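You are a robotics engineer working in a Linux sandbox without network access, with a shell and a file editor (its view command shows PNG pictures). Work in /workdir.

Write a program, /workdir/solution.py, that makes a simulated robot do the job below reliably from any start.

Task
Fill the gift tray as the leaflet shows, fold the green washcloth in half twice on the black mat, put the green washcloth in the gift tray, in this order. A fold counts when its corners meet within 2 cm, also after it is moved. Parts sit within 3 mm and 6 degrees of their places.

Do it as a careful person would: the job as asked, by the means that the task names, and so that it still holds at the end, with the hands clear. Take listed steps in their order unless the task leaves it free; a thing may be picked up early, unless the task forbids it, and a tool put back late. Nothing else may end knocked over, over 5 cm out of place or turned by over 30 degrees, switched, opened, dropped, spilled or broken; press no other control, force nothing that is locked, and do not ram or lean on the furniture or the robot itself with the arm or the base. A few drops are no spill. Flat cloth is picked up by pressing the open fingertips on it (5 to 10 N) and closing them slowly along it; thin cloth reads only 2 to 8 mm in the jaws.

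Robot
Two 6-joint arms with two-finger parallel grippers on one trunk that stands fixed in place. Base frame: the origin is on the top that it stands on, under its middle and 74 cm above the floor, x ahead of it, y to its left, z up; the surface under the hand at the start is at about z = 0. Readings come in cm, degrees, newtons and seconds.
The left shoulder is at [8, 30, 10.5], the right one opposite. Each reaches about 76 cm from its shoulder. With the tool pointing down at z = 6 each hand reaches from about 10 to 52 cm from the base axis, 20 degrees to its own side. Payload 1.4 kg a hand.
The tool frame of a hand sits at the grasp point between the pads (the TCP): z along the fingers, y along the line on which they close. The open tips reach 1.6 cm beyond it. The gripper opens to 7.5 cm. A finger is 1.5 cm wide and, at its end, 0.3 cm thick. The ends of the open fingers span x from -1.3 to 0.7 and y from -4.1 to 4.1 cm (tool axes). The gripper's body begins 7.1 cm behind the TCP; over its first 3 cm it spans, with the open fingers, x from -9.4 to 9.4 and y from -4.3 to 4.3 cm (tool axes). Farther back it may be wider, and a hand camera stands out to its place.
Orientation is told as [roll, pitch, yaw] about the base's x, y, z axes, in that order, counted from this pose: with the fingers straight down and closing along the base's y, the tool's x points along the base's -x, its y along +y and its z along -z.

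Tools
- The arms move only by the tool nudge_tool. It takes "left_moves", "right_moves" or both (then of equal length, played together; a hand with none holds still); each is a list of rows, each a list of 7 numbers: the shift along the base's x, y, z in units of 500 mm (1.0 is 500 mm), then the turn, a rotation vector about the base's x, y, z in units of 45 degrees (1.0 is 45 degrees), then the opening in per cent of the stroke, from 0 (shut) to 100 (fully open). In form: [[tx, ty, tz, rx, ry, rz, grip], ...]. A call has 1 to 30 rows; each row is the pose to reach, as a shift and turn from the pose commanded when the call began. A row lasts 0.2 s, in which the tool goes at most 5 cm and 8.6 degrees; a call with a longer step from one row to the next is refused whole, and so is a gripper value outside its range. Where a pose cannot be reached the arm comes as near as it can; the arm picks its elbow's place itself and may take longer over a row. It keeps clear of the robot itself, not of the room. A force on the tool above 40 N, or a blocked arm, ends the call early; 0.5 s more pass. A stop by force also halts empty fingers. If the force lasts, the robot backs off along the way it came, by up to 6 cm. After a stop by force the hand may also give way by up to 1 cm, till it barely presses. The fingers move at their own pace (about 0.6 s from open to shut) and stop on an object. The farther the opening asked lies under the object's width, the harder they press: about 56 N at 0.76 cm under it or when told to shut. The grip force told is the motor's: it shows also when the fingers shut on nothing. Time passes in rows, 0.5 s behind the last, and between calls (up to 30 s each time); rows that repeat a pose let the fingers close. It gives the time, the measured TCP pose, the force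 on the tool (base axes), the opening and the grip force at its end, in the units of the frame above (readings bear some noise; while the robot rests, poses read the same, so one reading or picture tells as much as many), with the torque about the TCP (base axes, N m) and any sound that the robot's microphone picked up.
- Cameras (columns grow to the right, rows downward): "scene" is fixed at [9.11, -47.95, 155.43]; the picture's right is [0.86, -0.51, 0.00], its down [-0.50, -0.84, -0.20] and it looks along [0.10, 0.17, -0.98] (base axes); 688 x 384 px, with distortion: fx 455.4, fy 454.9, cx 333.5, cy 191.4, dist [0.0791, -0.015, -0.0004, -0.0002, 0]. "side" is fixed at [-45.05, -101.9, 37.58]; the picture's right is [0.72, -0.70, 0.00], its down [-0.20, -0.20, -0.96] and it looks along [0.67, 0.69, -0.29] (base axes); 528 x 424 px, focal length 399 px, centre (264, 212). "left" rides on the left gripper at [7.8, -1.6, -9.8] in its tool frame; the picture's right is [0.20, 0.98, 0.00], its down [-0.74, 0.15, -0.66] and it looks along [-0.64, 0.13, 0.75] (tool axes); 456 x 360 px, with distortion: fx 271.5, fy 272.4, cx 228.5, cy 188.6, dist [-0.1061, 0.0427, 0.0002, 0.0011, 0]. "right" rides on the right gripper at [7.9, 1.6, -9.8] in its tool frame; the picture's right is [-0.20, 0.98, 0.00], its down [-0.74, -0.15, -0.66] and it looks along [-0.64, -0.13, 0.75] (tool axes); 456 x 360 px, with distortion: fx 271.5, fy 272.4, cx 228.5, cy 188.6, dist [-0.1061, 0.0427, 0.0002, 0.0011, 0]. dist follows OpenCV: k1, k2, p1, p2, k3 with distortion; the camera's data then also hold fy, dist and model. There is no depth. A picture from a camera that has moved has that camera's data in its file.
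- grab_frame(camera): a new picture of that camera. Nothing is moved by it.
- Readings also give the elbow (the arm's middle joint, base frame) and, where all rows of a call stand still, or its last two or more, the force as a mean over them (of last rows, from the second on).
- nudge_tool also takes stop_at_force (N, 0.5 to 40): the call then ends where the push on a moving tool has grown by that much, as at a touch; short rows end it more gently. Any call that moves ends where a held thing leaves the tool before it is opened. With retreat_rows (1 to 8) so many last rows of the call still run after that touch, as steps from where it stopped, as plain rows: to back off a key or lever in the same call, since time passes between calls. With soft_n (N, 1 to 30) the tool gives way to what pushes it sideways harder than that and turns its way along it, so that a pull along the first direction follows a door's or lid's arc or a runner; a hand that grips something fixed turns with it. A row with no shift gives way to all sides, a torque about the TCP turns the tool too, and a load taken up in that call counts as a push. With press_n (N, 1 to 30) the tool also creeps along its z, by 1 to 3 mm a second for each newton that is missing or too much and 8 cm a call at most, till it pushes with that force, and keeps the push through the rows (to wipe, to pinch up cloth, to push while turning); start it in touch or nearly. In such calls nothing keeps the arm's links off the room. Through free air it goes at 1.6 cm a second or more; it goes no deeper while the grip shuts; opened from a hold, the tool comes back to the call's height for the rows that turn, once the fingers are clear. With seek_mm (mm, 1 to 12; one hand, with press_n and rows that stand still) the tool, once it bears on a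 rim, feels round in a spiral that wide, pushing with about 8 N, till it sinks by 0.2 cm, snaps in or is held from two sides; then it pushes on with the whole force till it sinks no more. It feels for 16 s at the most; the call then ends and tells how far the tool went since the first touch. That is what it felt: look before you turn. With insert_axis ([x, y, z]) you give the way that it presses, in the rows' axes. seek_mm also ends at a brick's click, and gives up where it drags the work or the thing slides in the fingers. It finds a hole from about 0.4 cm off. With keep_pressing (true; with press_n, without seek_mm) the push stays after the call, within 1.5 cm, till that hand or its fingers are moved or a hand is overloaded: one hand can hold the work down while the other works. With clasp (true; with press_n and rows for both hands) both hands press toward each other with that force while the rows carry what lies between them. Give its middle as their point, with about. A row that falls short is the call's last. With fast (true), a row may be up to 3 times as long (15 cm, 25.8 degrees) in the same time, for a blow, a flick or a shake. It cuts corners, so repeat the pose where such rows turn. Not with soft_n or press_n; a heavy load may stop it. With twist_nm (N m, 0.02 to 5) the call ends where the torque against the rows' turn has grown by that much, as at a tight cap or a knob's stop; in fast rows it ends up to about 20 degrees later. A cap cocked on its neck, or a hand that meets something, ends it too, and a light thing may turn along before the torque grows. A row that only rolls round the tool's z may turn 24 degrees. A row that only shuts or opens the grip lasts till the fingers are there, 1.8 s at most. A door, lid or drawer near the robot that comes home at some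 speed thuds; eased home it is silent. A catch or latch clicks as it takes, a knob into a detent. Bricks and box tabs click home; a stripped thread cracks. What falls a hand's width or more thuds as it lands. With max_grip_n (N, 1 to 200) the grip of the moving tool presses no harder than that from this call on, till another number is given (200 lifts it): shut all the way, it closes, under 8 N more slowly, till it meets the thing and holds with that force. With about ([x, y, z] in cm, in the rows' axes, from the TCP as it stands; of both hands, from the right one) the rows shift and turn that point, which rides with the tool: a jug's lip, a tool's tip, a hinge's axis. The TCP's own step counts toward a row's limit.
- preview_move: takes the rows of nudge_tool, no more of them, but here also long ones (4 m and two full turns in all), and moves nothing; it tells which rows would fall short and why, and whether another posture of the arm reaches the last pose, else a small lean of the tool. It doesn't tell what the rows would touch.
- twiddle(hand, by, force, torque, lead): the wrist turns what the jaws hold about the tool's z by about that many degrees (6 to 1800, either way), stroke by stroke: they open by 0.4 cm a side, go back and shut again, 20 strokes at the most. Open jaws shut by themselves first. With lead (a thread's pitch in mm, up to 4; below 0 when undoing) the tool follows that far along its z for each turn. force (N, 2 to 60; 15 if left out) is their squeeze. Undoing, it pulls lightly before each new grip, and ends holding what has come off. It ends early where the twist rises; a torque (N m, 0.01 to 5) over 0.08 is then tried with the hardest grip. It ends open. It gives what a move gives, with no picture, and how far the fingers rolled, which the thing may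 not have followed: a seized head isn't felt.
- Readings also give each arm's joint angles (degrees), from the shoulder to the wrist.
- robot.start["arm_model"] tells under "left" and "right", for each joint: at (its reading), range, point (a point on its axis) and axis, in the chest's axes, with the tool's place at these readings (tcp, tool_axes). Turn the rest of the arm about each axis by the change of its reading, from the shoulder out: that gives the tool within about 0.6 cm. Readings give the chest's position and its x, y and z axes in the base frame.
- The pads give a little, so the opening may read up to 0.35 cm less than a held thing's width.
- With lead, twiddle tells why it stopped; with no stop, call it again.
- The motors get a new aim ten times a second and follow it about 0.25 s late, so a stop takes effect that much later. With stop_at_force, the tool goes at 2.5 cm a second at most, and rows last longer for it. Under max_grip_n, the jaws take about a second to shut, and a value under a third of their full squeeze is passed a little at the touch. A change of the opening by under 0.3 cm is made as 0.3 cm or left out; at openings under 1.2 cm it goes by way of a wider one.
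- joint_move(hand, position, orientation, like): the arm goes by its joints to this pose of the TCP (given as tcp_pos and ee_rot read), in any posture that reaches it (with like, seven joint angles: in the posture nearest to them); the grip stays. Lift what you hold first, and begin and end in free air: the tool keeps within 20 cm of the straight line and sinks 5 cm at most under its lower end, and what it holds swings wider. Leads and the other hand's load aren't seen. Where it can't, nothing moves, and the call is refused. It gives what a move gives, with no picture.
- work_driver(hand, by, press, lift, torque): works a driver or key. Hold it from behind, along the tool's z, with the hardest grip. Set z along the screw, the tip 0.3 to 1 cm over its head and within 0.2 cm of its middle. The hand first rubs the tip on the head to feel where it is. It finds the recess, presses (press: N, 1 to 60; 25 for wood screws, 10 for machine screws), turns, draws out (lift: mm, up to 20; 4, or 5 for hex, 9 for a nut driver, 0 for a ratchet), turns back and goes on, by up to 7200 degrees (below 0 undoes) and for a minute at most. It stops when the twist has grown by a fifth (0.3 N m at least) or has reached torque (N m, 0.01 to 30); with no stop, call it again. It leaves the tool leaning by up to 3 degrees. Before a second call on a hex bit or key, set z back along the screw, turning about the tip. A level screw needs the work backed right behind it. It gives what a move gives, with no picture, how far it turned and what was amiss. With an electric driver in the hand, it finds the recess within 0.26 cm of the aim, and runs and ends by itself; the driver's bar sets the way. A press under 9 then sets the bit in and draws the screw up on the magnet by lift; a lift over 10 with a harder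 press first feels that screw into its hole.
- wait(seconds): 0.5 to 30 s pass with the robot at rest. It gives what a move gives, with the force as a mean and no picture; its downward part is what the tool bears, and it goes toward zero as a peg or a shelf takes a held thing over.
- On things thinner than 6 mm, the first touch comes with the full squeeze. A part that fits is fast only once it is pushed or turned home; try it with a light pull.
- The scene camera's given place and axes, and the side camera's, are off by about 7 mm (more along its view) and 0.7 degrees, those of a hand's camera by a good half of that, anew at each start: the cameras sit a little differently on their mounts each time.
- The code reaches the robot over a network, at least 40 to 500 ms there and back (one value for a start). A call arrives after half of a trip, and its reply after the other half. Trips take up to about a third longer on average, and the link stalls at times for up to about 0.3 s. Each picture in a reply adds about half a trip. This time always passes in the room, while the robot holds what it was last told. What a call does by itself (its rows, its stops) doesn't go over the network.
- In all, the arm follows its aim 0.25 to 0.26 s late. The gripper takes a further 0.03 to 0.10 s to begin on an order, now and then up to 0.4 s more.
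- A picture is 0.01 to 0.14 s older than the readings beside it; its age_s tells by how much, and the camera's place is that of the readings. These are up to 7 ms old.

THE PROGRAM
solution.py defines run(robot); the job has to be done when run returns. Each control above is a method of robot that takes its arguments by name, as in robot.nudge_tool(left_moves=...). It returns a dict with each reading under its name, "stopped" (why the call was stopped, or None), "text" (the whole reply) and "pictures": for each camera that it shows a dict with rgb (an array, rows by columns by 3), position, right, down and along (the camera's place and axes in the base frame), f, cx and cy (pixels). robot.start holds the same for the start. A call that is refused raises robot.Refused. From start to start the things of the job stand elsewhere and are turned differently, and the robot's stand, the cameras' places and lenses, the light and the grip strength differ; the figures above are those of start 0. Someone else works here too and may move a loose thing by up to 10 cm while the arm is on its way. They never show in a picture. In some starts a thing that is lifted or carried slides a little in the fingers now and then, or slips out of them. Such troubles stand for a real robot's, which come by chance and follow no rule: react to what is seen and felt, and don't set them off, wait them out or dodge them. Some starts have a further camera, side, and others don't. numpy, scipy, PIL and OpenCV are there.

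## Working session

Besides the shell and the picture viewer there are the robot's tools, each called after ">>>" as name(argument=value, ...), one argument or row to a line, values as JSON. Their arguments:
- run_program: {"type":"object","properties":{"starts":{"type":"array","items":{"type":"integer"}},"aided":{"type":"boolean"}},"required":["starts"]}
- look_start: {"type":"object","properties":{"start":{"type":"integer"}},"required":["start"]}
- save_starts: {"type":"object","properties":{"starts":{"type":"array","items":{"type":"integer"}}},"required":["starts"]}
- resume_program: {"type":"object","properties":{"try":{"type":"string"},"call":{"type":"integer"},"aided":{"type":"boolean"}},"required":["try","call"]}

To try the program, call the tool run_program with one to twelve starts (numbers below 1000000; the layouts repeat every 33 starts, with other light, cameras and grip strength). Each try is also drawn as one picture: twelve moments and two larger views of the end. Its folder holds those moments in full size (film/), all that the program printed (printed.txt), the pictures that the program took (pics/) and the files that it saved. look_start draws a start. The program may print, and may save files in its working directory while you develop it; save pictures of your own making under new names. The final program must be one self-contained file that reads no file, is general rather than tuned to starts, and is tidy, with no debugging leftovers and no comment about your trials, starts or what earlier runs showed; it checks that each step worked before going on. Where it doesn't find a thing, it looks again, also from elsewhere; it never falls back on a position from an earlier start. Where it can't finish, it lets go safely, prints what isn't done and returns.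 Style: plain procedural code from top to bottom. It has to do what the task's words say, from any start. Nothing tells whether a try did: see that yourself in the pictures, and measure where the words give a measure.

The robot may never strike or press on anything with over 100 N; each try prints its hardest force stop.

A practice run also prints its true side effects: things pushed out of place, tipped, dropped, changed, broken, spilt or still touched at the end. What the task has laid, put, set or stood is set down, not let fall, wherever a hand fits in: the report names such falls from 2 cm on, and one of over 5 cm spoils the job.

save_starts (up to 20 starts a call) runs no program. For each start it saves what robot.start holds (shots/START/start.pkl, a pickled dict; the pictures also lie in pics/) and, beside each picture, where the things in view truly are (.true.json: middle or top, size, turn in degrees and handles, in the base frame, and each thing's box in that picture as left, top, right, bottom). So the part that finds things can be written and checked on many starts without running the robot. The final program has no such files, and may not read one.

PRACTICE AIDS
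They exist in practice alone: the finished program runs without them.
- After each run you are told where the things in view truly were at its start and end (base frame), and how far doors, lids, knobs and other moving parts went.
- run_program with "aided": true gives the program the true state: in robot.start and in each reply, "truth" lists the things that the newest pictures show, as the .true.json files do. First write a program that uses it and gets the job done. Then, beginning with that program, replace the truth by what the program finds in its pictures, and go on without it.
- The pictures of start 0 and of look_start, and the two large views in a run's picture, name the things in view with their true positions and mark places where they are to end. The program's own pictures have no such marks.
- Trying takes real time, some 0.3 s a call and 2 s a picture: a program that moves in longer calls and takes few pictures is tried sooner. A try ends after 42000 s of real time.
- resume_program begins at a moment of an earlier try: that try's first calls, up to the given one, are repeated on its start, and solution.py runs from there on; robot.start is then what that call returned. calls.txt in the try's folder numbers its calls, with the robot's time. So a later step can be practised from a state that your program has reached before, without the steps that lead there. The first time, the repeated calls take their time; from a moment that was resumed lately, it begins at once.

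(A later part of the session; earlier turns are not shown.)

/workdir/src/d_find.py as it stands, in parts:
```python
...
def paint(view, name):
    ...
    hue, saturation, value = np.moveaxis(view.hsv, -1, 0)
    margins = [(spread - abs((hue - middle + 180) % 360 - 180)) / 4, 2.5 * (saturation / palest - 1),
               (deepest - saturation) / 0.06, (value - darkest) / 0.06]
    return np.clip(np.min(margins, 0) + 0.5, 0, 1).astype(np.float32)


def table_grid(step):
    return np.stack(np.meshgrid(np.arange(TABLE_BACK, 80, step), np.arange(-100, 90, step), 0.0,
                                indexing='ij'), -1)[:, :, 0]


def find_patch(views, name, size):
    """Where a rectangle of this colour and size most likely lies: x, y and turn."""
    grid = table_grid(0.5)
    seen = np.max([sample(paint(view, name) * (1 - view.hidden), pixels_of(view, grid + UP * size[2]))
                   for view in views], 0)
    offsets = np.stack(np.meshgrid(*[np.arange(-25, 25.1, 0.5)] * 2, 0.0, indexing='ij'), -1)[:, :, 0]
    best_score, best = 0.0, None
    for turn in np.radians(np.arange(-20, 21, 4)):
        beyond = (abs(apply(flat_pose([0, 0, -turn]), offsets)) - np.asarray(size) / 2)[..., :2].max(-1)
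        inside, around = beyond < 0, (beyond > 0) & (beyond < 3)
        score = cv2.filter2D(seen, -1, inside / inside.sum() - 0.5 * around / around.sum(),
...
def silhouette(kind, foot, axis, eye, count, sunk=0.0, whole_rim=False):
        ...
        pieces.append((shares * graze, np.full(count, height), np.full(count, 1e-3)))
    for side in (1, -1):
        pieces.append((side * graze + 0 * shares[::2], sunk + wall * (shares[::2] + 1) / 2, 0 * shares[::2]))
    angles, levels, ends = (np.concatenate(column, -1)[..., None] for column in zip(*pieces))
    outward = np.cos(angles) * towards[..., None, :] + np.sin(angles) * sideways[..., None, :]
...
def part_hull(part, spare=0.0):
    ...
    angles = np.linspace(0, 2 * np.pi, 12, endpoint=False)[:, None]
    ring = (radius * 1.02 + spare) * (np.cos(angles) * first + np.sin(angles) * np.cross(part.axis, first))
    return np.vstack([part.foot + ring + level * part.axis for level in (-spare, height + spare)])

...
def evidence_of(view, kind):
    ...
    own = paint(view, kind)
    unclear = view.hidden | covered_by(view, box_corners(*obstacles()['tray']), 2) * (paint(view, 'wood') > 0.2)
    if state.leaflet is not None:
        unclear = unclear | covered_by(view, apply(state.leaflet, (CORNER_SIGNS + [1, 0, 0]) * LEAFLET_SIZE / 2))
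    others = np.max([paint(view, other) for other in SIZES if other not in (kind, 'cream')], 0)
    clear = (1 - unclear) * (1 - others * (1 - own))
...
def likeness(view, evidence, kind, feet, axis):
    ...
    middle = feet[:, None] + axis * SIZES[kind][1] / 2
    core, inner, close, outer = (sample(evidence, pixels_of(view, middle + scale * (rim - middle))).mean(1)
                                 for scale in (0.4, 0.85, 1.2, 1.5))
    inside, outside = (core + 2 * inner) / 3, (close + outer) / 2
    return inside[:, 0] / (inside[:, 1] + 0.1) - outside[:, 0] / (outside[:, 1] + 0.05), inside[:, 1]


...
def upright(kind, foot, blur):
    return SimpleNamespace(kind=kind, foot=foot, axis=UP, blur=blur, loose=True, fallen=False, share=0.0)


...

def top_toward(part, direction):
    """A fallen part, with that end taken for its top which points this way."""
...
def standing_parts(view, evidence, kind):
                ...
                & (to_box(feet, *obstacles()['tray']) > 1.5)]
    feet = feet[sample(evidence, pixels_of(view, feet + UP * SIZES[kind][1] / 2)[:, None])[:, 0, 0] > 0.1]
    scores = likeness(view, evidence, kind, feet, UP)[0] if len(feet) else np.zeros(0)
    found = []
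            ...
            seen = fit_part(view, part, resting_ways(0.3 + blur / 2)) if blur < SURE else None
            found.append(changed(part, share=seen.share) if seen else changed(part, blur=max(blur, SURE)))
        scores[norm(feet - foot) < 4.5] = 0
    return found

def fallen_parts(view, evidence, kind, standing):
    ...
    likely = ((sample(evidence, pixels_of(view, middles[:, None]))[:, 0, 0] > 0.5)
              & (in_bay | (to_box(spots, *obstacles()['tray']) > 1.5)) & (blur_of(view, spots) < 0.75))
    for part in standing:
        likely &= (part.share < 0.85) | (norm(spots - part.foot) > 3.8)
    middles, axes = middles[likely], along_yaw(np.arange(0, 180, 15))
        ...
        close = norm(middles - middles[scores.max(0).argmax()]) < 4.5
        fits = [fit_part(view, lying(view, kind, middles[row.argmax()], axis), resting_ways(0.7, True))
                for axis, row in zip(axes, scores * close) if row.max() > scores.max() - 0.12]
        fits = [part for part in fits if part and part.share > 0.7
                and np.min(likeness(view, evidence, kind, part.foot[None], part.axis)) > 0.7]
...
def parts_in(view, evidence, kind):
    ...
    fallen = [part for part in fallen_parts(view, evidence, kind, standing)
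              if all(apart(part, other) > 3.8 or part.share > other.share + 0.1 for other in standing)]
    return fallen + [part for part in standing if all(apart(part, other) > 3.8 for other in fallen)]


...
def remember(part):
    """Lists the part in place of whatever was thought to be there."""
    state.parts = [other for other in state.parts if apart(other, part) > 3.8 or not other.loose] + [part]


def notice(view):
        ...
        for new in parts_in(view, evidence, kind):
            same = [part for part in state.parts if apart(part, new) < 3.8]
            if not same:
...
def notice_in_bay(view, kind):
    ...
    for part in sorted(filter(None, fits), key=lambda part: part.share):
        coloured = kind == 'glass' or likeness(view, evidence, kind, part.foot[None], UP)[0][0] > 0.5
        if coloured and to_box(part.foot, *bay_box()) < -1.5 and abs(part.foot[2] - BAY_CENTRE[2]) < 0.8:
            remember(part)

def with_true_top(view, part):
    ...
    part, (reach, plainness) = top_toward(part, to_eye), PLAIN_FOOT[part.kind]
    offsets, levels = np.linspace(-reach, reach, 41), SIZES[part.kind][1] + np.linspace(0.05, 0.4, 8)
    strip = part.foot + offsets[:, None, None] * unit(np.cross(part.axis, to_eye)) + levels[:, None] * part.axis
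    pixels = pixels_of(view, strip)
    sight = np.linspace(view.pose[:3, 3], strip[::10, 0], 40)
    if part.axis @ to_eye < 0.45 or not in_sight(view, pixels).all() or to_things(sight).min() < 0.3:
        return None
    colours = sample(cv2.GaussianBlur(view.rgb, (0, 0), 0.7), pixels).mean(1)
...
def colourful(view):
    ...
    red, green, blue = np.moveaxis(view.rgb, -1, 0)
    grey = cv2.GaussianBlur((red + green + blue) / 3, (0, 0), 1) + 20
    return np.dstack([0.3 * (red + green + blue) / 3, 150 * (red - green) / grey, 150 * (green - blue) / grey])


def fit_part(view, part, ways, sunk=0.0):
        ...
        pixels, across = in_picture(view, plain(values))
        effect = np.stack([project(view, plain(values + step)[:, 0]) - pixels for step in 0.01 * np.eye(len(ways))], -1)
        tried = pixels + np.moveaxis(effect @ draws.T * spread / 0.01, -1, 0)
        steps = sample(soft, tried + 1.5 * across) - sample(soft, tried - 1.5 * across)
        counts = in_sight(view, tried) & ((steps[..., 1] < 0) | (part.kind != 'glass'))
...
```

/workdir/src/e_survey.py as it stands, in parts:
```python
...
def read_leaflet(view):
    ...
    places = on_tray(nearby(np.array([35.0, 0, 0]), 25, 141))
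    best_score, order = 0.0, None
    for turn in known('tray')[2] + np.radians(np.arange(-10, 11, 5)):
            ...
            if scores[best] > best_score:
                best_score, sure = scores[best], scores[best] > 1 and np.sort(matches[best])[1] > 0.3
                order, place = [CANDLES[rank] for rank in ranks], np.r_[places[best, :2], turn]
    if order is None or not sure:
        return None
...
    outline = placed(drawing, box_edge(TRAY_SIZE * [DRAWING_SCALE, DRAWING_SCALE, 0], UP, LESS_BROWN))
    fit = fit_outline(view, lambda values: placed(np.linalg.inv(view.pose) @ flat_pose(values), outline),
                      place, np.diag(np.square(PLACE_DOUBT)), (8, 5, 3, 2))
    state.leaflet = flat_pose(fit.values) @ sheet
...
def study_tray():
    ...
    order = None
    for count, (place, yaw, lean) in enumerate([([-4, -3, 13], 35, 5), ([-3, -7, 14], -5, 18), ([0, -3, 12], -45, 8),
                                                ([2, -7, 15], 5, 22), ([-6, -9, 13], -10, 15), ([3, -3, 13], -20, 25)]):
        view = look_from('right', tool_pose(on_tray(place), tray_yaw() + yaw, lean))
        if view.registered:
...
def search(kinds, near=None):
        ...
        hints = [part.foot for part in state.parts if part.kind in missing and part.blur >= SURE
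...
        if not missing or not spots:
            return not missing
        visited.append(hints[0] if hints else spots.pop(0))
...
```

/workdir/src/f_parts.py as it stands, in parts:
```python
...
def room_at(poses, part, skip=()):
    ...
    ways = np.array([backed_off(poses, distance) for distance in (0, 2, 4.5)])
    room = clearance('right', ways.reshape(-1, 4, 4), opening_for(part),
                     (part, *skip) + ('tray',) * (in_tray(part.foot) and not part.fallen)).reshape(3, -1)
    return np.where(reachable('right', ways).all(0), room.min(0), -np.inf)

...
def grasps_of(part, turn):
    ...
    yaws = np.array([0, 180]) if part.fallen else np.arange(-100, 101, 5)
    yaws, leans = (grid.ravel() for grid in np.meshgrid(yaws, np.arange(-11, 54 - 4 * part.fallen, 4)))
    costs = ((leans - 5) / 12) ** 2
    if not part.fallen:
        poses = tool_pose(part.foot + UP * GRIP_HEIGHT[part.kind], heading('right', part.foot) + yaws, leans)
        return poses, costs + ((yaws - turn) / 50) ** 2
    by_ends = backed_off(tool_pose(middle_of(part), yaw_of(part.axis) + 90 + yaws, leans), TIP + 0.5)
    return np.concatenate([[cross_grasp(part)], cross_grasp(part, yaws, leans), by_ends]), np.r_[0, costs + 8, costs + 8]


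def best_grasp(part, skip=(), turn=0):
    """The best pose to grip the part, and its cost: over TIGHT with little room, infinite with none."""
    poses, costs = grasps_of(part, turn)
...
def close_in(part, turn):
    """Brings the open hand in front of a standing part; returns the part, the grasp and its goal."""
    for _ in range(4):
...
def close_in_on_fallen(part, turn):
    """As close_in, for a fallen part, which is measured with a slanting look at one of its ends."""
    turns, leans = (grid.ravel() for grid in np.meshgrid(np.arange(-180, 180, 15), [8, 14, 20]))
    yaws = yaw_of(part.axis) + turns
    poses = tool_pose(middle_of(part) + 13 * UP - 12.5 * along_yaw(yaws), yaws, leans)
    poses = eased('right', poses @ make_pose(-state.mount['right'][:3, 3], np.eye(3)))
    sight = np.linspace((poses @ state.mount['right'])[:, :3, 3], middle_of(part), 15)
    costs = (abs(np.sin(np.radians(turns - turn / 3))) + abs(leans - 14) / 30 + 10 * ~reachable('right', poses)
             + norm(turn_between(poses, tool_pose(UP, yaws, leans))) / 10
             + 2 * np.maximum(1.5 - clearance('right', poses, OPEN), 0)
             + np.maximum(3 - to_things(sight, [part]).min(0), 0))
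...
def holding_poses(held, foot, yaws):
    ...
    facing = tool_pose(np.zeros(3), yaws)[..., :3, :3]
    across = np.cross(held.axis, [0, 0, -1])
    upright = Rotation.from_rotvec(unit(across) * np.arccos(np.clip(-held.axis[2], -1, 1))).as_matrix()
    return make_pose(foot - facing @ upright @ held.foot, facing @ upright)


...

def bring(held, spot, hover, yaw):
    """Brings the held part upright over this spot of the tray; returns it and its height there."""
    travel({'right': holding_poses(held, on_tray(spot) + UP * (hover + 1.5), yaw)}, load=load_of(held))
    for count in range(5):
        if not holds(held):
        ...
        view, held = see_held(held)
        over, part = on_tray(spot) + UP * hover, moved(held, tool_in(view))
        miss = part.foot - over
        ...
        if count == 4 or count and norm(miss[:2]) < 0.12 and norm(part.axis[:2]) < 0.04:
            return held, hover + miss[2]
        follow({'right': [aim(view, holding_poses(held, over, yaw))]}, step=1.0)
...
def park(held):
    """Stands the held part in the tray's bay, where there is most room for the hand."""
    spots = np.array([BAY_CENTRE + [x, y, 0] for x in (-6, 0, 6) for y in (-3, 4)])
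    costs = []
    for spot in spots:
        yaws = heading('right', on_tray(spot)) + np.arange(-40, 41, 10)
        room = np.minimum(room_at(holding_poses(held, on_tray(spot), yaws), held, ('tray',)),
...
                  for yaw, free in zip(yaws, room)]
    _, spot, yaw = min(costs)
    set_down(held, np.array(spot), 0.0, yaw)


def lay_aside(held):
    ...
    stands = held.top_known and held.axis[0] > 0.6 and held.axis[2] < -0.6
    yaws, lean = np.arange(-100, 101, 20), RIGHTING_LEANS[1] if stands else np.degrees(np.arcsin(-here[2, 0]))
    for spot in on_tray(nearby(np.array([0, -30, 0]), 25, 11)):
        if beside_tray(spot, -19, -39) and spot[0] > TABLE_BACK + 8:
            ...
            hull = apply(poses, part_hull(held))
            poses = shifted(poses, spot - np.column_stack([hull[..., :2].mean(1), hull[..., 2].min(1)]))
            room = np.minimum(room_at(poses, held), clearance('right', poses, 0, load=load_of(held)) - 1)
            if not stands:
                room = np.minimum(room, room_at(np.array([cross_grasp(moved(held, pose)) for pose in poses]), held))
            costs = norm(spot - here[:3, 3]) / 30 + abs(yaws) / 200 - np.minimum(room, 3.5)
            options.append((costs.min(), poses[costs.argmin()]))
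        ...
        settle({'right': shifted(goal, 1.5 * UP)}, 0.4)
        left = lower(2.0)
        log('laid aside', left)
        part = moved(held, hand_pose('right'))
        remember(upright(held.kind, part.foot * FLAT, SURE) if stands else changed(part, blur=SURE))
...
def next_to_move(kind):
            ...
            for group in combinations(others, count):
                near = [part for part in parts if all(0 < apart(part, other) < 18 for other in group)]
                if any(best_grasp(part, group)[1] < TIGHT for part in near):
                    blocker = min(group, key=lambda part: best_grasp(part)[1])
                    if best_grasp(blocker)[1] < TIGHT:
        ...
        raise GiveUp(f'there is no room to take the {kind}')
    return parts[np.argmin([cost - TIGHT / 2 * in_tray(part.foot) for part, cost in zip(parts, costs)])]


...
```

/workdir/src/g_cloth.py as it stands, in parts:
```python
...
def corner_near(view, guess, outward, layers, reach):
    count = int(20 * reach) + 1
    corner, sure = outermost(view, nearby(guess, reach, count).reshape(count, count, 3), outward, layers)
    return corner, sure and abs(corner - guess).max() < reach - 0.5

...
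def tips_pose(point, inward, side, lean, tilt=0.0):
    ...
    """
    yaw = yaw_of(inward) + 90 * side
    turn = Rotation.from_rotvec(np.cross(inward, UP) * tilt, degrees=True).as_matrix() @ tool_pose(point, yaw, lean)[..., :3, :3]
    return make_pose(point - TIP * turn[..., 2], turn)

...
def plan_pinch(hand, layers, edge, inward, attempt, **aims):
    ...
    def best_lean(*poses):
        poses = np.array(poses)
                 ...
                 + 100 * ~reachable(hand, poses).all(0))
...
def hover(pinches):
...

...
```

```bash
cd /workdir && python3 - <<'E'
from ed import edit
edit('src/d_find.py',[
("""    margins = [(spread - abs((hue - middle + 180) % 360 - 180)) / 4, 2.5 * (saturation / palest - 1),
               (deepest - saturation) / 0.06, (value - darkest) / 0.06]
""","""    margins = [(spread - abs((hue - middle + 180) % 360 - 180)) / 4, (value - darkest) / 0.06,
               2.5 * (saturation / palest - 1), (deepest - saturation) / 0.06]
"""),
("""def table_grid(step):
    return np.stack(np.meshgrid(np.arange(TABLE_BACK, 80, step), np.arange(-100, 90, step), 0.0,
                                indexing='ij'), -1)[:, :, 0]
""","""def grid_of(ahead, left):
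    return np.stack(np.meshgrid(ahead, left, 0.0, indexing='ij'), -1)[:, :, 0]


def table_grid(step):
    return grid_of(np.arange(TABLE_BACK, 80, step), np.arange(-100, 90, step))
"""),
("""    grid = table_grid(0.5)
    seen = np.max([sample(paint(view, name) * (1 - view.hidden), pixels_of(view, grid + UP * size[2]))
                   for view in views], 0)
    offsets = np.stack(np.meshgrid(*[np.arange(-25, 25.1, 0.5)] * 2, 0.0, indexing='ij'), -1)[:, :, 0]
""","""    grid, steps = table_grid(0.5) + UP * size[2], np.arange(-25, 25.1, 0.5)
    seen = np.max([sample(paint(view, name) * (1 - view.hidden), pixels_of(view, grid))
                   for view in views], 0)
"""),
("""        beyond = (abs(apply(flat_pose([0, 0, -turn]), offsets)) - np.asarray(size) / 2)[..., :2].max(-1)
""","""        offsets = apply(flat_pose([0, 0, -turn]), grid_of(steps, steps))
        beyond = (abs(offsets) - size / 2)[..., :2].max(-1)
"""),
("""    for side in (1, -1):
        pieces.append((side * graze + 0 * shares[::2], sunk + wall * (shares[::2] + 1) / 2, 0 * shares[::2]))
""","""    rungs = sunk + wall * (shares[::2] + 1) / 2
    pieces += [(side * graze + 0 * rungs, rungs, 0 * rungs) for side in (1, -1)]
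"""),
("""    ring = (radius * 1.02 + spare) * (np.cos(angles) * first + np.sin(angles) * np.cross(part.axis, first))
""","""    ring = np.cos(angles) * first + np.sin(angles) * np.cross(part.axis, first)
    ring = ring * (1.02 * radius + spare)
"""),
("""    unclear = view.hidden | covered_by(view, box_corners(*obstacles()['tray']), 2) * (paint(view, 'wood') > 0.2)
""","""    tray = covered_by(view, box_corners(*obstacles()['tray']), 2)
    unclear = view.hidden | tray * (paint(view, 'wood') > 0.2)
"""),
("""        unclear = unclear | covered_by(view, apply(state.leaflet, (CORNER_SIGNS + [1, 0, 0]) * LEAFLET_SIZE / 2))
""","""        sheet = apply(state.leaflet, (CORNER_SIGNS + [1, 0, 0]) * LEAFLET_SIZE / 2)
        unclear = unclear | covered_by(view, sheet)
"""),
("""    core, inner, close, outer = (sample(evidence, pixels_of(view, middle + scale * (rim - middle))).mean(1)
                                 for scale in (0.4, 0.85, 1.2, 1.5))
    inside, outside = (core + 2 * inner) / 3, (close + outer) / 2
    return inside[:, 0] / (inside[:, 1] + 0.1) - outside[:, 0] / (outside[:, 1] + 0.05), inside[:, 1]
""","""    rings = (middle + scale * (rim - middle) for scale in (0.4, 0.85, 1.2, 1.5))
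    core, inner, close, outer = (sample(evidence, pixels_of(view, ring)).mean(1) for ring in rings)
    (inside, shown), (outside, shown_outside) = (core + 2 * inner).T / 3, (close + outer).T / 2
    return inside / (shown + 0.1) - outside / (shown_outside + 0.05), shown
"""),
("""    return SimpleNamespace(kind=kind, foot=foot, axis=UP, blur=blur, loose=True, fallen=False, share=0.0)
""","""    return SimpleNamespace(kind=kind, foot=foot, axis=UP, blur=blur, share=0.0,
                           loose=True, fallen=False)
"""),
("""    feet = feet[sample(evidence, pixels_of(view, feet + UP * SIZES[kind][1] / 2)[:, None])[:, 0, 0] > 0.1]
""","""    middles = feet + UP * SIZES[kind][1] / 2
    feet = feet[sample(evidence, pixels_of(view, middles[:, None]))[:, 0, 0] > 0.1]
"""),
("""            found.append(changed(part, share=seen.share) if seen else changed(part, blur=max(blur, SURE)))
""","""            found.append(changed(part, share=seen.share) if seen
                         else changed(part, blur=max(blur, SURE)))
"""),
("""              & (in_bay | (to_box(spots, *obstacles()['tray']) > 1.5)) & (blur_of(view, spots) < 0.75))
""","""              & (in_bay | (to_box(spots, *obstacles()['tray']) > 1.5))
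              & (blur_of(view, spots) < 0.75))
"""),
("""        fits = [fit_part(view, lying(view, kind, middles[row.argmax()], axis), resting_ways(0.7, True))
                for axis, row in zip(axes, scores * close) if row.max() > scores.max() - 0.12]
""","""        guesses = [lying(view, kind, middles[row.argmax()], axis)
                   for axis, row in zip(axes, scores * close) if row.max() > scores.max() - 0.12]
        fits = [fit_part(view, guess, resting_ways(0.7, True)) for guess in guesses]
"""),
("""              if all(apart(part, other) > 3.8 or part.share > other.share + 0.1 for other in standing)]
    return fallen + [part for part in standing if all(apart(part, other) > 3.8 for other in fallen)]
""","""              if all(part.share > other.share + 0.1 for other in same_place(part, standing))]
    return fallen + [part for part in standing if not same_place(part, fallen)]
"""),
("""    state.parts = [other for other in state.parts if apart(other, part) > 3.8 or not other.loose] + [part]
""","""    for other in same_place(part, state.parts):
        if other.loose:
            forget(other)
    state.parts.append(part)
"""),
("same = [part for part in state.parts if apart(part, new) < 3.8]","same = same_place(new, state.parts)"),
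("def top_toward(part, direction):","""def same_place(part, others):
    return [other for other in others if apart(part, other) < 3.8]


def top_toward(part, direction):"""),
("""        coloured = kind == 'glass' or likeness(view, evidence, kind, part.foot[None], UP)[0][0] > 0.5
        if coloured and to_box(part.foot, *bay_box()) < -1.5 and abs(part.foot[2] - BAY_CENTRE[2]) < 0.8:
""","""        coloured = likeness(view, evidence, kind, part.foot[None], UP)[0][0] > 0.5
        on_floor = to_box(part.foot, *bay_box()) < -1.5 and abs(part.foot[2] - BAY_CENTRE[2]) < 0.8
        if on_floor and (coloured or kind == 'glass'):
"""),
("""    offsets, levels = np.linspace(-reach, reach, 41), SIZES[part.kind][1] + np.linspace(0.05, 0.4, 8)
    strip = part.foot + offsets[:, None, None] * unit(np.cross(part.axis, to_eye)) + levels[:, None] * part.axis
""","""    offsets = np.linspace(-reach, reach, 41)
    line = part.foot + (SIZES[part.kind][1] + np.linspace(0.05, 0.4, 8))[:, None] * part.axis
    strip = line + offsets[:, None, None] * unit(np.cross(part.axis, to_eye))
"""),
("""    sight = np.linspace(view.pose[:3, 3], strip[::10, 0], 40)
    if part.axis @ to_eye < 0.45 or not in_sight(view, pixels).all() or to_things(sight).min() < 0.3:
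""","""    screened = to_things(np.linspace(view.pose[:3, 3], strip[::10, 0], 40)).min() < 0.3
    if part.axis @ to_eye < 0.45 or screened or not in_sight(view, pixels).all():
"""),
("""    grey = cv2.GaussianBlur((red + green + blue) / 3, (0, 0), 1) + 20
    return np.dstack([0.3 * (red + green + blue) / 3, 150 * (red - green) / grey, 150 * (green - blue) / grey])
""","""    grey = (red + green + blue) / 3
    gain = 150 / (cv2.GaussianBlur(grey, (0, 0), 1) + 20)
    return np.dstack([0.3 * grey, gain * (red - green), gain * (green - blue)])
"""),
("""        effect = np.stack([project(view, plain(values + step)[:, 0]) - pixels for step in 0.01 * np.eye(len(ways))], -1)
""","""        effect = np.stack([project(view, plain(values + step)[:, 0]) - pixels
                           for step in 0.01 * np.eye(len(ways))], -1)
"""),
])
edit('src/e_survey.py',[
("""                best_score, sure = scores[best], scores[best] > 1 and np.sort(matches[best])[1] > 0.3
""","""                best_score, sure = scores[best], np.sort(matches[best])[1] > 0.3
"""),
("best_score, order = 0.0, None","best_score, sure = 1.0, False"),
("    if order is None or not sure:\n","    if not sure:\n"),
("""    drawing = sheet @ translation(DRAWING_CENTRE)
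    outline = placed(drawing, box_edge(TRAY_SIZE * [DRAWING_SCALE, DRAWING_SCALE, 0], UP, LESS_BROWN))
    fit = fit_outline(view, lambda values: placed(np.linalg.inv(view.pose) @ flat_pose(values), outline),
""","""    drawing, into_camera = sheet @ translation(DRAWING_CENTRE), np.linalg.inv(view.pose)
    outline = placed(drawing, box_edge(DRAWING_SCALE * TRAY_SIZE * FLAT, UP, LESS_BROWN))
    fit = fit_outline(view, lambda values: placed(into_camera @ flat_pose(values), outline),
"""),
("""    for count, (place, yaw, lean) in enumerate([([-4, -3, 13], 35, 5), ([-3, -7, 14], -5, 18), ([0, -3, 12], -45, 8),
                                                ([2, -7, 15], 5, 22), ([-6, -9, 13], -10, 15), ([3, -3, 13], -20, 25)]):
""","""    looks = [([-4, -3, 13], 35, 5), ([-3, -7, 14], -5, 18), ([0, -3, 12], -45, 8),
             ([2, -7, 15], 5, 22), ([-6, -9, 13], -10, 15), ([3, -3, 13], -20, 25)]
    for count, (place, yaw, lean) in enumerate(looks):
"""),
("""                 and beside_tray(part.foot, 15) and all(norm(part.foot - spot) > 3 for spot in visited)]
""","""                 and beside_tray(part.foot, 15)
                 and all(norm(part.foot - spot) > 3 for spot in visited)]
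"""),
])
edit('src/f_parts.py',[
("""    room = clearance('right', ways.reshape(-1, 4, 4), opening_for(part),
                     (part, *skip) + ('tray',) * (in_tray(part.foot) and not part.fallen)).reshape(3, -1)
""","""    skip = (part, *skip, 'tray') if in_tray(part.foot) and not part.fallen else (part, *skip)
    room = clearance('right', ways.reshape(-1, 4, 4), opening_for(part), skip).reshape(3, -1)
"""),
("""    yaws, leans = (grid.ravel() for grid in np.meshgrid(yaws, np.arange(-11, 54 - 4 * part.fallen, 4)))
""","""    yaws, leans = map(np.ravel, np.meshgrid(yaws, np.arange(-11, 50 if part.fallen else 54, 4)))
"""),
("""        poses = tool_pose(part.foot + UP * GRIP_HEIGHT[part.kind], heading('right', part.foot) + yaws, leans)
""","""        point = part.foot + UP * GRIP_HEIGHT[part.kind]
        poses = tool_pose(point, heading('right', point) + yaws, leans)
"""),
("""    by_ends = backed_off(tool_pose(middle_of(part), yaw_of(part.axis) + 90 + yaws, leans), TIP + 0.5)
    return np.concatenate([[cross_grasp(part)], cross_grasp(part, yaws, leans), by_ends]), np.r_[0, costs + 8, costs + 8]
""","""    by_ends = tool_pose(middle_of(part), yaw_of(part.axis) + 90 + yaws, leans)
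    poses = [[cross_grasp(part)], cross_grasp(part, yaws, leans), backed_off(by_ends, TIP + 0.5)]
    return np.concatenate(poses), np.r_[0, costs + 8, costs + 8]
"""),
('"""The best pose to grip the part, and its cost: over TIGHT with little room, infinite with none."""','"""The best pose to grip the part, and its cost, which is infinite if there is no room."""'),
('"""Brings the open hand in front of a standing part; returns the part, the grasp and its goal."""','"""Brings the open hand up to a standing part; returns the part, the grasp and its goal."""'),
("    turns, leans = (grid.ravel() for grid in np.meshgrid(np.arange(-180, 180, 15), [8, 14, 20]))\n","    turns, leans = map(np.ravel, np.meshgrid(np.arange(-180, 180, 15), [8, 14, 20]))\n"),
("make_pose(-state.mount['right'][:3, 3], np.eye(3))","translation(-state.mount['right'][:3, 3])"),
("""    costs = (abs(np.sin(np.radians(turns - turn / 3))) + abs(leans - 14) / 30 + 10 * ~reachable('right', poses)
""","""    costs = (abs(np.sin(np.radians(turns - turn / 3))) + abs(leans - 14) / 30
             + 10 * ~reachable('right', poses)
"""),
("""    across = np.cross(held.axis, [0, 0, -1])
    upright = Rotation.from_rotvec(unit(across) * np.arccos(np.clip(-held.axis[2], -1, 1))).as_matrix()
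    return make_pose(foot - facing @ upright @ held.foot, facing @ upright)
""","""    slant = unit(np.cross(held.axis, DOWN)) * np.arccos(np.clip(-held.axis[2], -1, 1))
    turns = facing @ Rotation.from_rotvec(slant).as_matrix()
    return make_pose(foot - turns @ held.foot, turns)
"""),
("def bring(held, spot, hover, yaw):","def bring(held, spot, height, yaw):"),
("""    travel({'right': holding_poses(held, on_tray(spot) + UP * (hover + 1.5), yaw)}, load=load_of(held))
""","""    above = holding_poses(held, on_tray(spot) + UP * (height + 1.5), yaw)
    travel({'right': above}, load=load_of(held))
"""),
("on_tray(spot) + UP * hover, moved","on_tray(spot) + UP * height, moved"),
("return held, hover + miss[2]","return held, height + miss[2]"),
("""    spots = np.array([BAY_CENTRE + [x, y, 0] for x in (-6, 0, 6) for y in (-3, 4)])
    costs = []
    for spot in spots:
        yaws = heading('right', on_tray(spot)) + np.arange(-40, 41, 10)
        room = np.minimum(room_at(holding_poses(held, on_tray(spot), yaws), held, ('tray',)),
                          min([norm(part.foot - on_tray(spot)) - 5.5 for part in state.parts] + [2]))
        costs += [(norm(spot - BAY_CENTRE) / 20 + abs(yaw - yaws[4]) / 200 - free, tuple(spot), yaw)
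                  for yaw, free in zip(yaws, room)]
    _, spot, yaw = min(costs)
    set_down(held, np.array(spot), 0.0, yaw)
""","""    options, turns = [], np.arange(-40, 41, 10)
    for spot in BAY_CENTRE + grid_of([-6, 0, 6], [-3, 4]).reshape(-1, 3):
        yaws = heading('right', on_tray(spot)) + turns
        room = np.minimum(room_at(holding_poses(held, on_tray(spot), yaws), held, ('tray',)),
                          min([2] + [norm(part.foot - on_tray(spot)) - 5.5 for part in state.parts]))
        costs = norm(spot - BAY_CENTRE) / 20 + abs(turns) / 200 - room
        options.append((costs.min(), spot, yaws[costs.argmin()]))
    _, spot, yaw = min(options, key=lambda option: option[0])
    set_down(held, spot, 0.0, yaw)
"""),
("""    yaws, lean = np.arange(-100, 101, 20), RIGHTING_LEANS[1] if stands else np.degrees(np.arcsin(-here[2, 0]))
""","""    yaws = np.arange(-100, 101, 20)
    lean = RIGHTING_LEANS[1] if stands else np.degrees(np.arcsin(-here[2, 0]))
"""),
("""            poses = shifted(poses, spot - np.column_stack([hull[..., :2].mean(1), hull[..., 2].min(1)]))
            room = np.minimum(room_at(poses, held), clearance('right', poses, 0, load=load_of(held)) - 1)
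""","""            poses = shifted(poses, spot - hull.mean(1) * FLAT - hull.min(1) * UP)
            room = clearance('right', poses, 0, load=load_of(held)) - 1
            room = np.minimum(room, room_at(poses, held))
"""),
("""                room = np.minimum(room, room_at(np.array([cross_grasp(moved(held, pose)) for pose in poses]), held))
""","""                next_grasps = np.array([cross_grasp(moved(held, pose)) for pose in poses])
                room = np.minimum(room, room_at(next_grasps, held))
"""),
("""        left = lower(2.0)
        log('laid aside', left)
""","""        lower(2.0)
        log('laid aside')
"""),
("""                near = [part for part in parts if all(0 < apart(part, other) < 18 for other in group)]
""","""                near = [part for part in parts
                        if all(0 < apart(part, other) < 18 for other in group)]
"""),
("""    return parts[np.argmin([cost - TIGHT / 2 * in_tray(part.foot) for part, cost in zip(parts, costs)])]
""","""    parked = np.array([in_tray(part.foot) for part in parts])
    return parts[np.argmin(costs - TIGHT / 2 * parked)]
"""),
])
edit('src/g_cloth.py',[
("""    count = int(20 * reach) + 1
    corner, sure = outermost(view, nearby(guess, reach, count).reshape(count, count, 3), outward, layers)
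""","""    steps = np.linspace(-reach, reach, int(20 * reach) + 1)
    corner, sure = outermost(view, guess + grid_of(steps, steps), outward, layers)
"""),
("""    yaw = yaw_of(inward) + 90 * side
    turn = Rotation.from_rotvec(np.cross(inward, UP) * tilt, degrees=True).as_matrix() @ tool_pose(point, yaw, lean)[..., :3, :3]
""","""    level = tool_pose(point, yaw_of(inward) + 90 * side, lean)[..., :3, :3]
    turn = Rotation.from_rotvec(np.cross(inward, UP) * tilt, degrees=True).as_matrix() @ level
"""),
("""        room = clearance(hand, poses.reshape(-1, 4, 4), style.depth + 1).reshape(len(poses), -1).min(0)
""","""        room = np.min([clearance(hand, row, style.depth + 1) for row in poses], 0)
"""),
("""        way, depth = turned(inward, skew), min(style.depth + extra + abs(skew) / 35, OPEN - style.margin)
        pinch = SimpleNamespace(layers=layers, style=style, edge=edge, inward=way, inner=edge + depth * way,
                                opening=depth + margin_at(edge, way, style), side=side, lean=leans, **aims)
        tips, direction = landing(pinch)
        pinch.lean, first = best_lean(pinch_pose(pinch, pinch.opening + 0.8), pinch_pose(pinch, 0, 1))
        pinch.last_lean, last = best_lean(*(tips_pose(tips + UP * lift, direction, side, leans) for lift in (0, 2)))
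""","""        way = turned(inward, skew)
        depth = min(style.depth + extra + abs(skew) / 35, OPEN - style.margin)
        pinch = SimpleNamespace(layers=layers, style=style, edge=edge, inward=way, side=side,
                                inner=edge + depth * way, lean=leans,
                                opening=depth + margin_at(edge, way, style), **aims)
        tips, direction = landing(pinch)
        pinch.lean, first = best_lean(pinch_pose(pinch, pinch.opening + 0.8),
                                      pinch_pose(pinch, 0, 1))
        pinch.last_lean, last = best_lean(tips_pose(tips, direction, side, leans),
                                          tips_pose(tips + 2 * UP, direction, side, leans))
"""),
("""    travel({hand: eased(hand, [pinch_pose(pinch, pinch.opening, 3)])[0] for hand, pinch in pinches.items()})
""","""    travel({hand: eased(hand, [pinch_pose(pinch, pinch.opening, 3)])[0]
            for hand, pinch in pinches.items()})
"""),
("""    along, across = np.meshgrid(np.linspace(-4, 4, 81), np.linspace(-0.5, 0.5, 11))
""","""    offsets = grid_of(np.linspace(-4, 4, 81), np.linspace(-0.5, 0.5, 11))
"""),
("""        strip = pinch.edge + along[..., None] * pinch.inward + across[..., None] * np.cross(UP, pinch.inward)
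""","""        strip = pinch.edge + offsets @ [pinch.inward, np.cross(UP, pinch.inward), UP]
"""),
("""        pinch.inner = edge + (finger_gap(hand) - margin_at(edge, pinch.inward, pinch.style)) * pinch.inward
""","""        depth = finger_gap(hand) - margin_at(edge, pinch.inward, pinch.style)
        pinch.inner = edge + depth * pinch.inward
"""),
("""    goals = {hand: aim(views[hand], pinch_pose(pinch, pinch.opening, 1.0)) for hand, pinch in pinches.items()}
""","""    goals = {hand: aim(views[hand], pinch_pose(pinch, pinch.opening, 1.0))
             for hand, pinch in pinches.items()}
"""),
("make_pose(-(gaps[:, None] - 0.8) / 2 * inward, np.eye(3))","translation(-(gaps[:, None] - 0.8) / 2 * inward)"),
("""    firsts = {hand: tips_pose(tips_of(hand), pinch.inward, pinch.side, pinch.lean) for hand, pinch in pinches.items()}
""","""    firsts = {hand: tips_pose(tips_of(hand), pinch.inward, pinch.side, pinch.lean)
              for hand, pinch in pinches.items()}
"""),
("""        pinches = {hand: plan_pinch(hand, 1, corners[far] - 1.3 * SIDE[hand] * left, -ahead, attempt,
                                    folds=True, height=8, source=corners[far], target=corners[near],
                                    outward=diagonals_of(corners)[near],
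                                    shift=-1.4 * ahead - inset * left + 1.0 * UP)
                   for hand, near, far, inset in (('left', 0, 3, 0.7), ('right', 1, 2, 0.0))}
""","""        pinches = {
            hand: plan_pinch(hand, 1, corners[far] - 1.3 * SIDE[hand] * left, -ahead, attempt,
                             folds=True, height=8, source=corners[far], target=corners[near],
                             outward=diagonals_of(corners)[near],
                             shift=-1.4 * ahead - inset * left + 1.0 * UP)
            for hand, near, far, inset in (('left', 0, 3, 0.7), ('right', 1, 2, 0.0))}
"""),
("""        pinches = {'left': plan_pinch('left', 2, corners[0] + 6.1 * ahead, -left, attempt,
                                      folds=True, height=9, source=corners[0], target=corners[1],
                                      outward=diagonals_of(corners)[1], shift=-1.7 * left + 1.7 * UP)}
        if take_cloth(pinches) and fold_over(pinches):
""","""        pinch = plan_pinch('left', 2, corners[0] + 6.1 * ahead, -left, attempt,
                           folds=True, height=9, source=corners[0], target=corners[1],
                           outward=diagonals_of(corners)[1], shift=-1.7 * left + 1.7 * UP)
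        if take_cloth({'left': pinch}) and fold_over({'left': pinch}):
"""),
])
E
for f in src/[a-w]_*.py; do awk -v f=$f 'length>100 && !/^ *log\(/{print f" "FNR": "$0}' $f; done; ./build.sh
```

```text
src/f_parts.py 250:                           min([2] + [norm(part.foot - on_tray(spot)) - 5.5 for part in state.parts]))
built 2037 lines
```

```bash
cd /workdir && python3 - <<'E'
from ed import edit
edit('src/f_parts.py',[("""        room = np.minimum(room_at(holding_poses(held, on_tray(spot), yaws), held, ('tray',)),
                          min([2] + [norm(part.foot - on_tray(spot)) - 5.5 for part in state.parts]))
""","""        spare = min([2] + [norm(part.foot - on_tray(spot)) - 5.5 for part in state.parts])
        room = np.minimum(room_at(holding_poses(held, on_tray(spot), yaws), held, ('tray',)), spare)
""")])
E
cat > t71.py <<'E'
# replay a logged run through a source folder; prints/saves the commands it issues
import sys,glob,pickle,re,numpy as np,time
def play(folder,run):
    src=''.join(open(f).read() for f in sorted(glob.glob(folder+'/[a-w]_*.py')))
    src='\n'.join(l for l in src.split('\n') if not re.match(r' *log\(',l))
    ns={}; exec(compile(src,folder,'exec'),ns)
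    L=pickle.load(open(run+'/log.pkl','rb')); out=[]
    class End(Exception): pass
    class R:
        class Refused(Exception): pass
        start=L[0]['start']; i=1
        def take(s,kind):
            while s.i<len(L) and (L[s.i]['kind']!=kind or L[s.i].get('who','').startswith('dev_look')): s.i+=1
            if s.i>=len(L): raise End
            s.i+=1; return L[s.i-1]
        def grab_frame(s,camera):
            e=s.take('pic'); out.append((e['n'],camera)); return {'pictures':{camera:e['pic']}}
        def nudge_tool(s,**k):
            if s.i<len(L) and L[s.i]['kind']=='pic' and not L[s.i]['who'].startswith('dev_look'): out.append((-1,k)); return ns['state'].reading
            e=s.take('move'); out.append((e['n'],k)); return e['r']
    try: ns['run'](R())
    except End: pass
    return out
for run in sys.argv[2:]:
    t=time.time(); a,b=play(sys.argv[1],'runs/'+run),play('src','runs/'+run); worst=0; at=None
    for (n,x),(m,y) in zip(a,b):
        if isinstance(x,str) or isinstance(y,str): d=0 if x==y else 9
        else: d=max([9*(set(x)!=set(y))]+[(abs(np.array(x[k])-y[k]).max() if np.shape(x[k])==np.shape(y[k]) else 9) for k in x if k in y])
        if d>worst: worst,at=d,n
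        if d>=9: break
    print(run,len(a),len(b),'worst',worst,at,'%.0fs'%(time.time()-t))
E
python3 t71.py src_bak_ctx10 018_start58 018_start23 018_start57 018_start26
```

```text
Still running in the background as job /tmp/bash_jobs.1000/3e6450fe3c46 (pid 10203).
```

```bash
cd /workdir; J=/tmp/bash_jobs.1000/3e6450fe3c46; cat $J/stdout $J/stderr | tail -20; cat $J/rc 2>/dev/null; ps aux | grep t71 | head -3
```

```text
Done: the tray is filled and the folded washcloth lies in it.
Done: the tray is filled and the folded washcloth lies in it.
018_start58 261 261 worst 9 204 96s
Not done: fill the gift tray, fold the washcloth, fold it again, put it in the tray (the glass is not in its place).
Not done: fill the gift tray, fold the washcloth, fold it again, put it in the tray (the glass is not in its place).
018_start23 208 208 worst 5.000000000000143e-05 30 207s
Done: the tray is filled and the folded washcloth lies in it.
Done: the tray is filled and the folded washcloth lies in it.
018_start57 249 249 worst 9 199 108s
Not done: fill the gift tray, fold the washcloth, fold it again, put it in the tray (the glass is not in its place).
Not done: fill the gift tray, fold the washcloth, fold it again, put it in the tray (the glass is not in its place).
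018_start26 192 192 worst 0 None 185s
0
agent    10340  0.0  0.0   4320  2664 ?        S    11:19   0:00 grep t71
```

```bash
cd /workdir && cat > t72.py <<'E'
import sys
sys.argv=['x','src_bak_ctx10']
exec(open('t71.py').read())
a,b=play('src_bak_ctx10','runs/018_start58'),play('src','runs/018_start58')
for (n,x),(m,y) in zip(a,b):
    if isinstance(x,str): continue
    if set(x)!=set(y): print(n,'keys',list(x),list(y)); continue
    for k in x:
        if np.shape(x[k])!=np.shape(y[k]): print(n,k,np.shape(x[k]),np.shape(y[k]),np.round(np.array(x[k][-1])-y[k][-1],4))
        elif abs(np.array(x[k])-y[k]).max()>2e-4: print(n,k,abs(np.array(x[k])-y[k]).max().round(4))
E
python3 t72.py
```

```text
Done: the tray is filled and the folded washcloth lies in it.
Done: the tray is filled and the folded washcloth lies in it.
51 right_moves 0.0003
55 right_moves 0.0005
95 right_moves 0.0044
97 right_moves 0.0002
158 right_moves 0.0003
192 left_moves 0.0009
193 left_moves 0.0009
194 left_moves 0.0009
195 left_moves 0.0009
198 left_moves 0.0006
201 left_moves 0.0009
202 left_moves 0.0009
203 left_moves 0.0009
204 keys ['left_moves', 'right_moves'] ['left_moves']
205 keys ['right_moves'] ['left_moves', 'right_moves']
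238 right_moves 0.0003
239 right_moves 0.0003
242 right_moves 0.0002
243 right_moves 0.0003
```

```bash
cd /workdir && ./build.sh dev x9.py && cat src/xlib.py | head -30
```

```text
built 2129 lines
def dev_setup(robot):
    start_up(robot)
    for h in SIDE: register_fingers(make_view(h, robot.start['pictures'][h]))
    global DY
    DY = dy = 30 if START % 33 in (13, 19, 24) else 0
    state.estimate[SLOT['tray']] = [28.8, -32 + dy, 0]; state.estimate[SLOT['mat']] = [29.8, 1.5 + dy, 0]
    u = unit(np.array([17, 0, 26.5])); state.leaflet = make_pose(np.array([55.7, -25 + dy, 13.3]), np.column_stack([np.cross([0, 1, 0], u), [0, 1, 0], u]))
    for t in true('votive glass') + sum([true(c + ' votive candle') for c in ('blue', 'purple', 'cream', 'pink')], []):
        state.parts.append(SimpleNamespace(foot=np.r_[t['centre'][:2], 0], radius=t['size'][0] / 2, height=t['size'][2], wick=0))
    return dy
def mine(P): return apply(flat_pose(known('mat')) @ np.linalg.inv(flat_pose([29.8, 1.5 + DY, 0])), P)
def dev_calibrate():
    for k, (l, r) in enumerate([(((22, 17, 13), -30, 5), ((24, -16, 13), 30, 5)), (((38, 19, 12), -70, 10), ((36, -18, 13), 70, 15)), (((40, 15, 11), 0, 15), ((38, -12, 12), 10, 20))]):
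        if DY: l, r = [(((26, 45, 13), 20, 5), ((22, 5, 13), 60, 10)), (((38, 45, 12), -40, 10), ((34, 0, 13), 70, 20)), (((38, 24, 11), 20, 15), ((24, 16, 12), 70, 25))][k]
        travel({'left': tool_pose(*l), 'right': tool_pose(*r)}, OPEN)
        for h in SIDE: register(look(h), sweep=45 if k == 0 else 0)
def cloth(tag, cams=('scene',)):
    TAG[0] = tag
    for c in cams: look(c)
    t = true('green washcloth')[0]; c = np.array(t['own_corners']); TAG[0] = ''
    d = np.linalg.norm(c[:, None] - c, axis=2)
    log('CLOTH', tag, c.tolist(), 'top', t['top_z'], 'open', t.get('lies_open'), 'f1 %.1f %.1f all %.1f' % (d[0, 3], d[1, 2], d.max()), 'outline', np.array(t['corners'])[:, :2].tolist())
    return mine(c)
```

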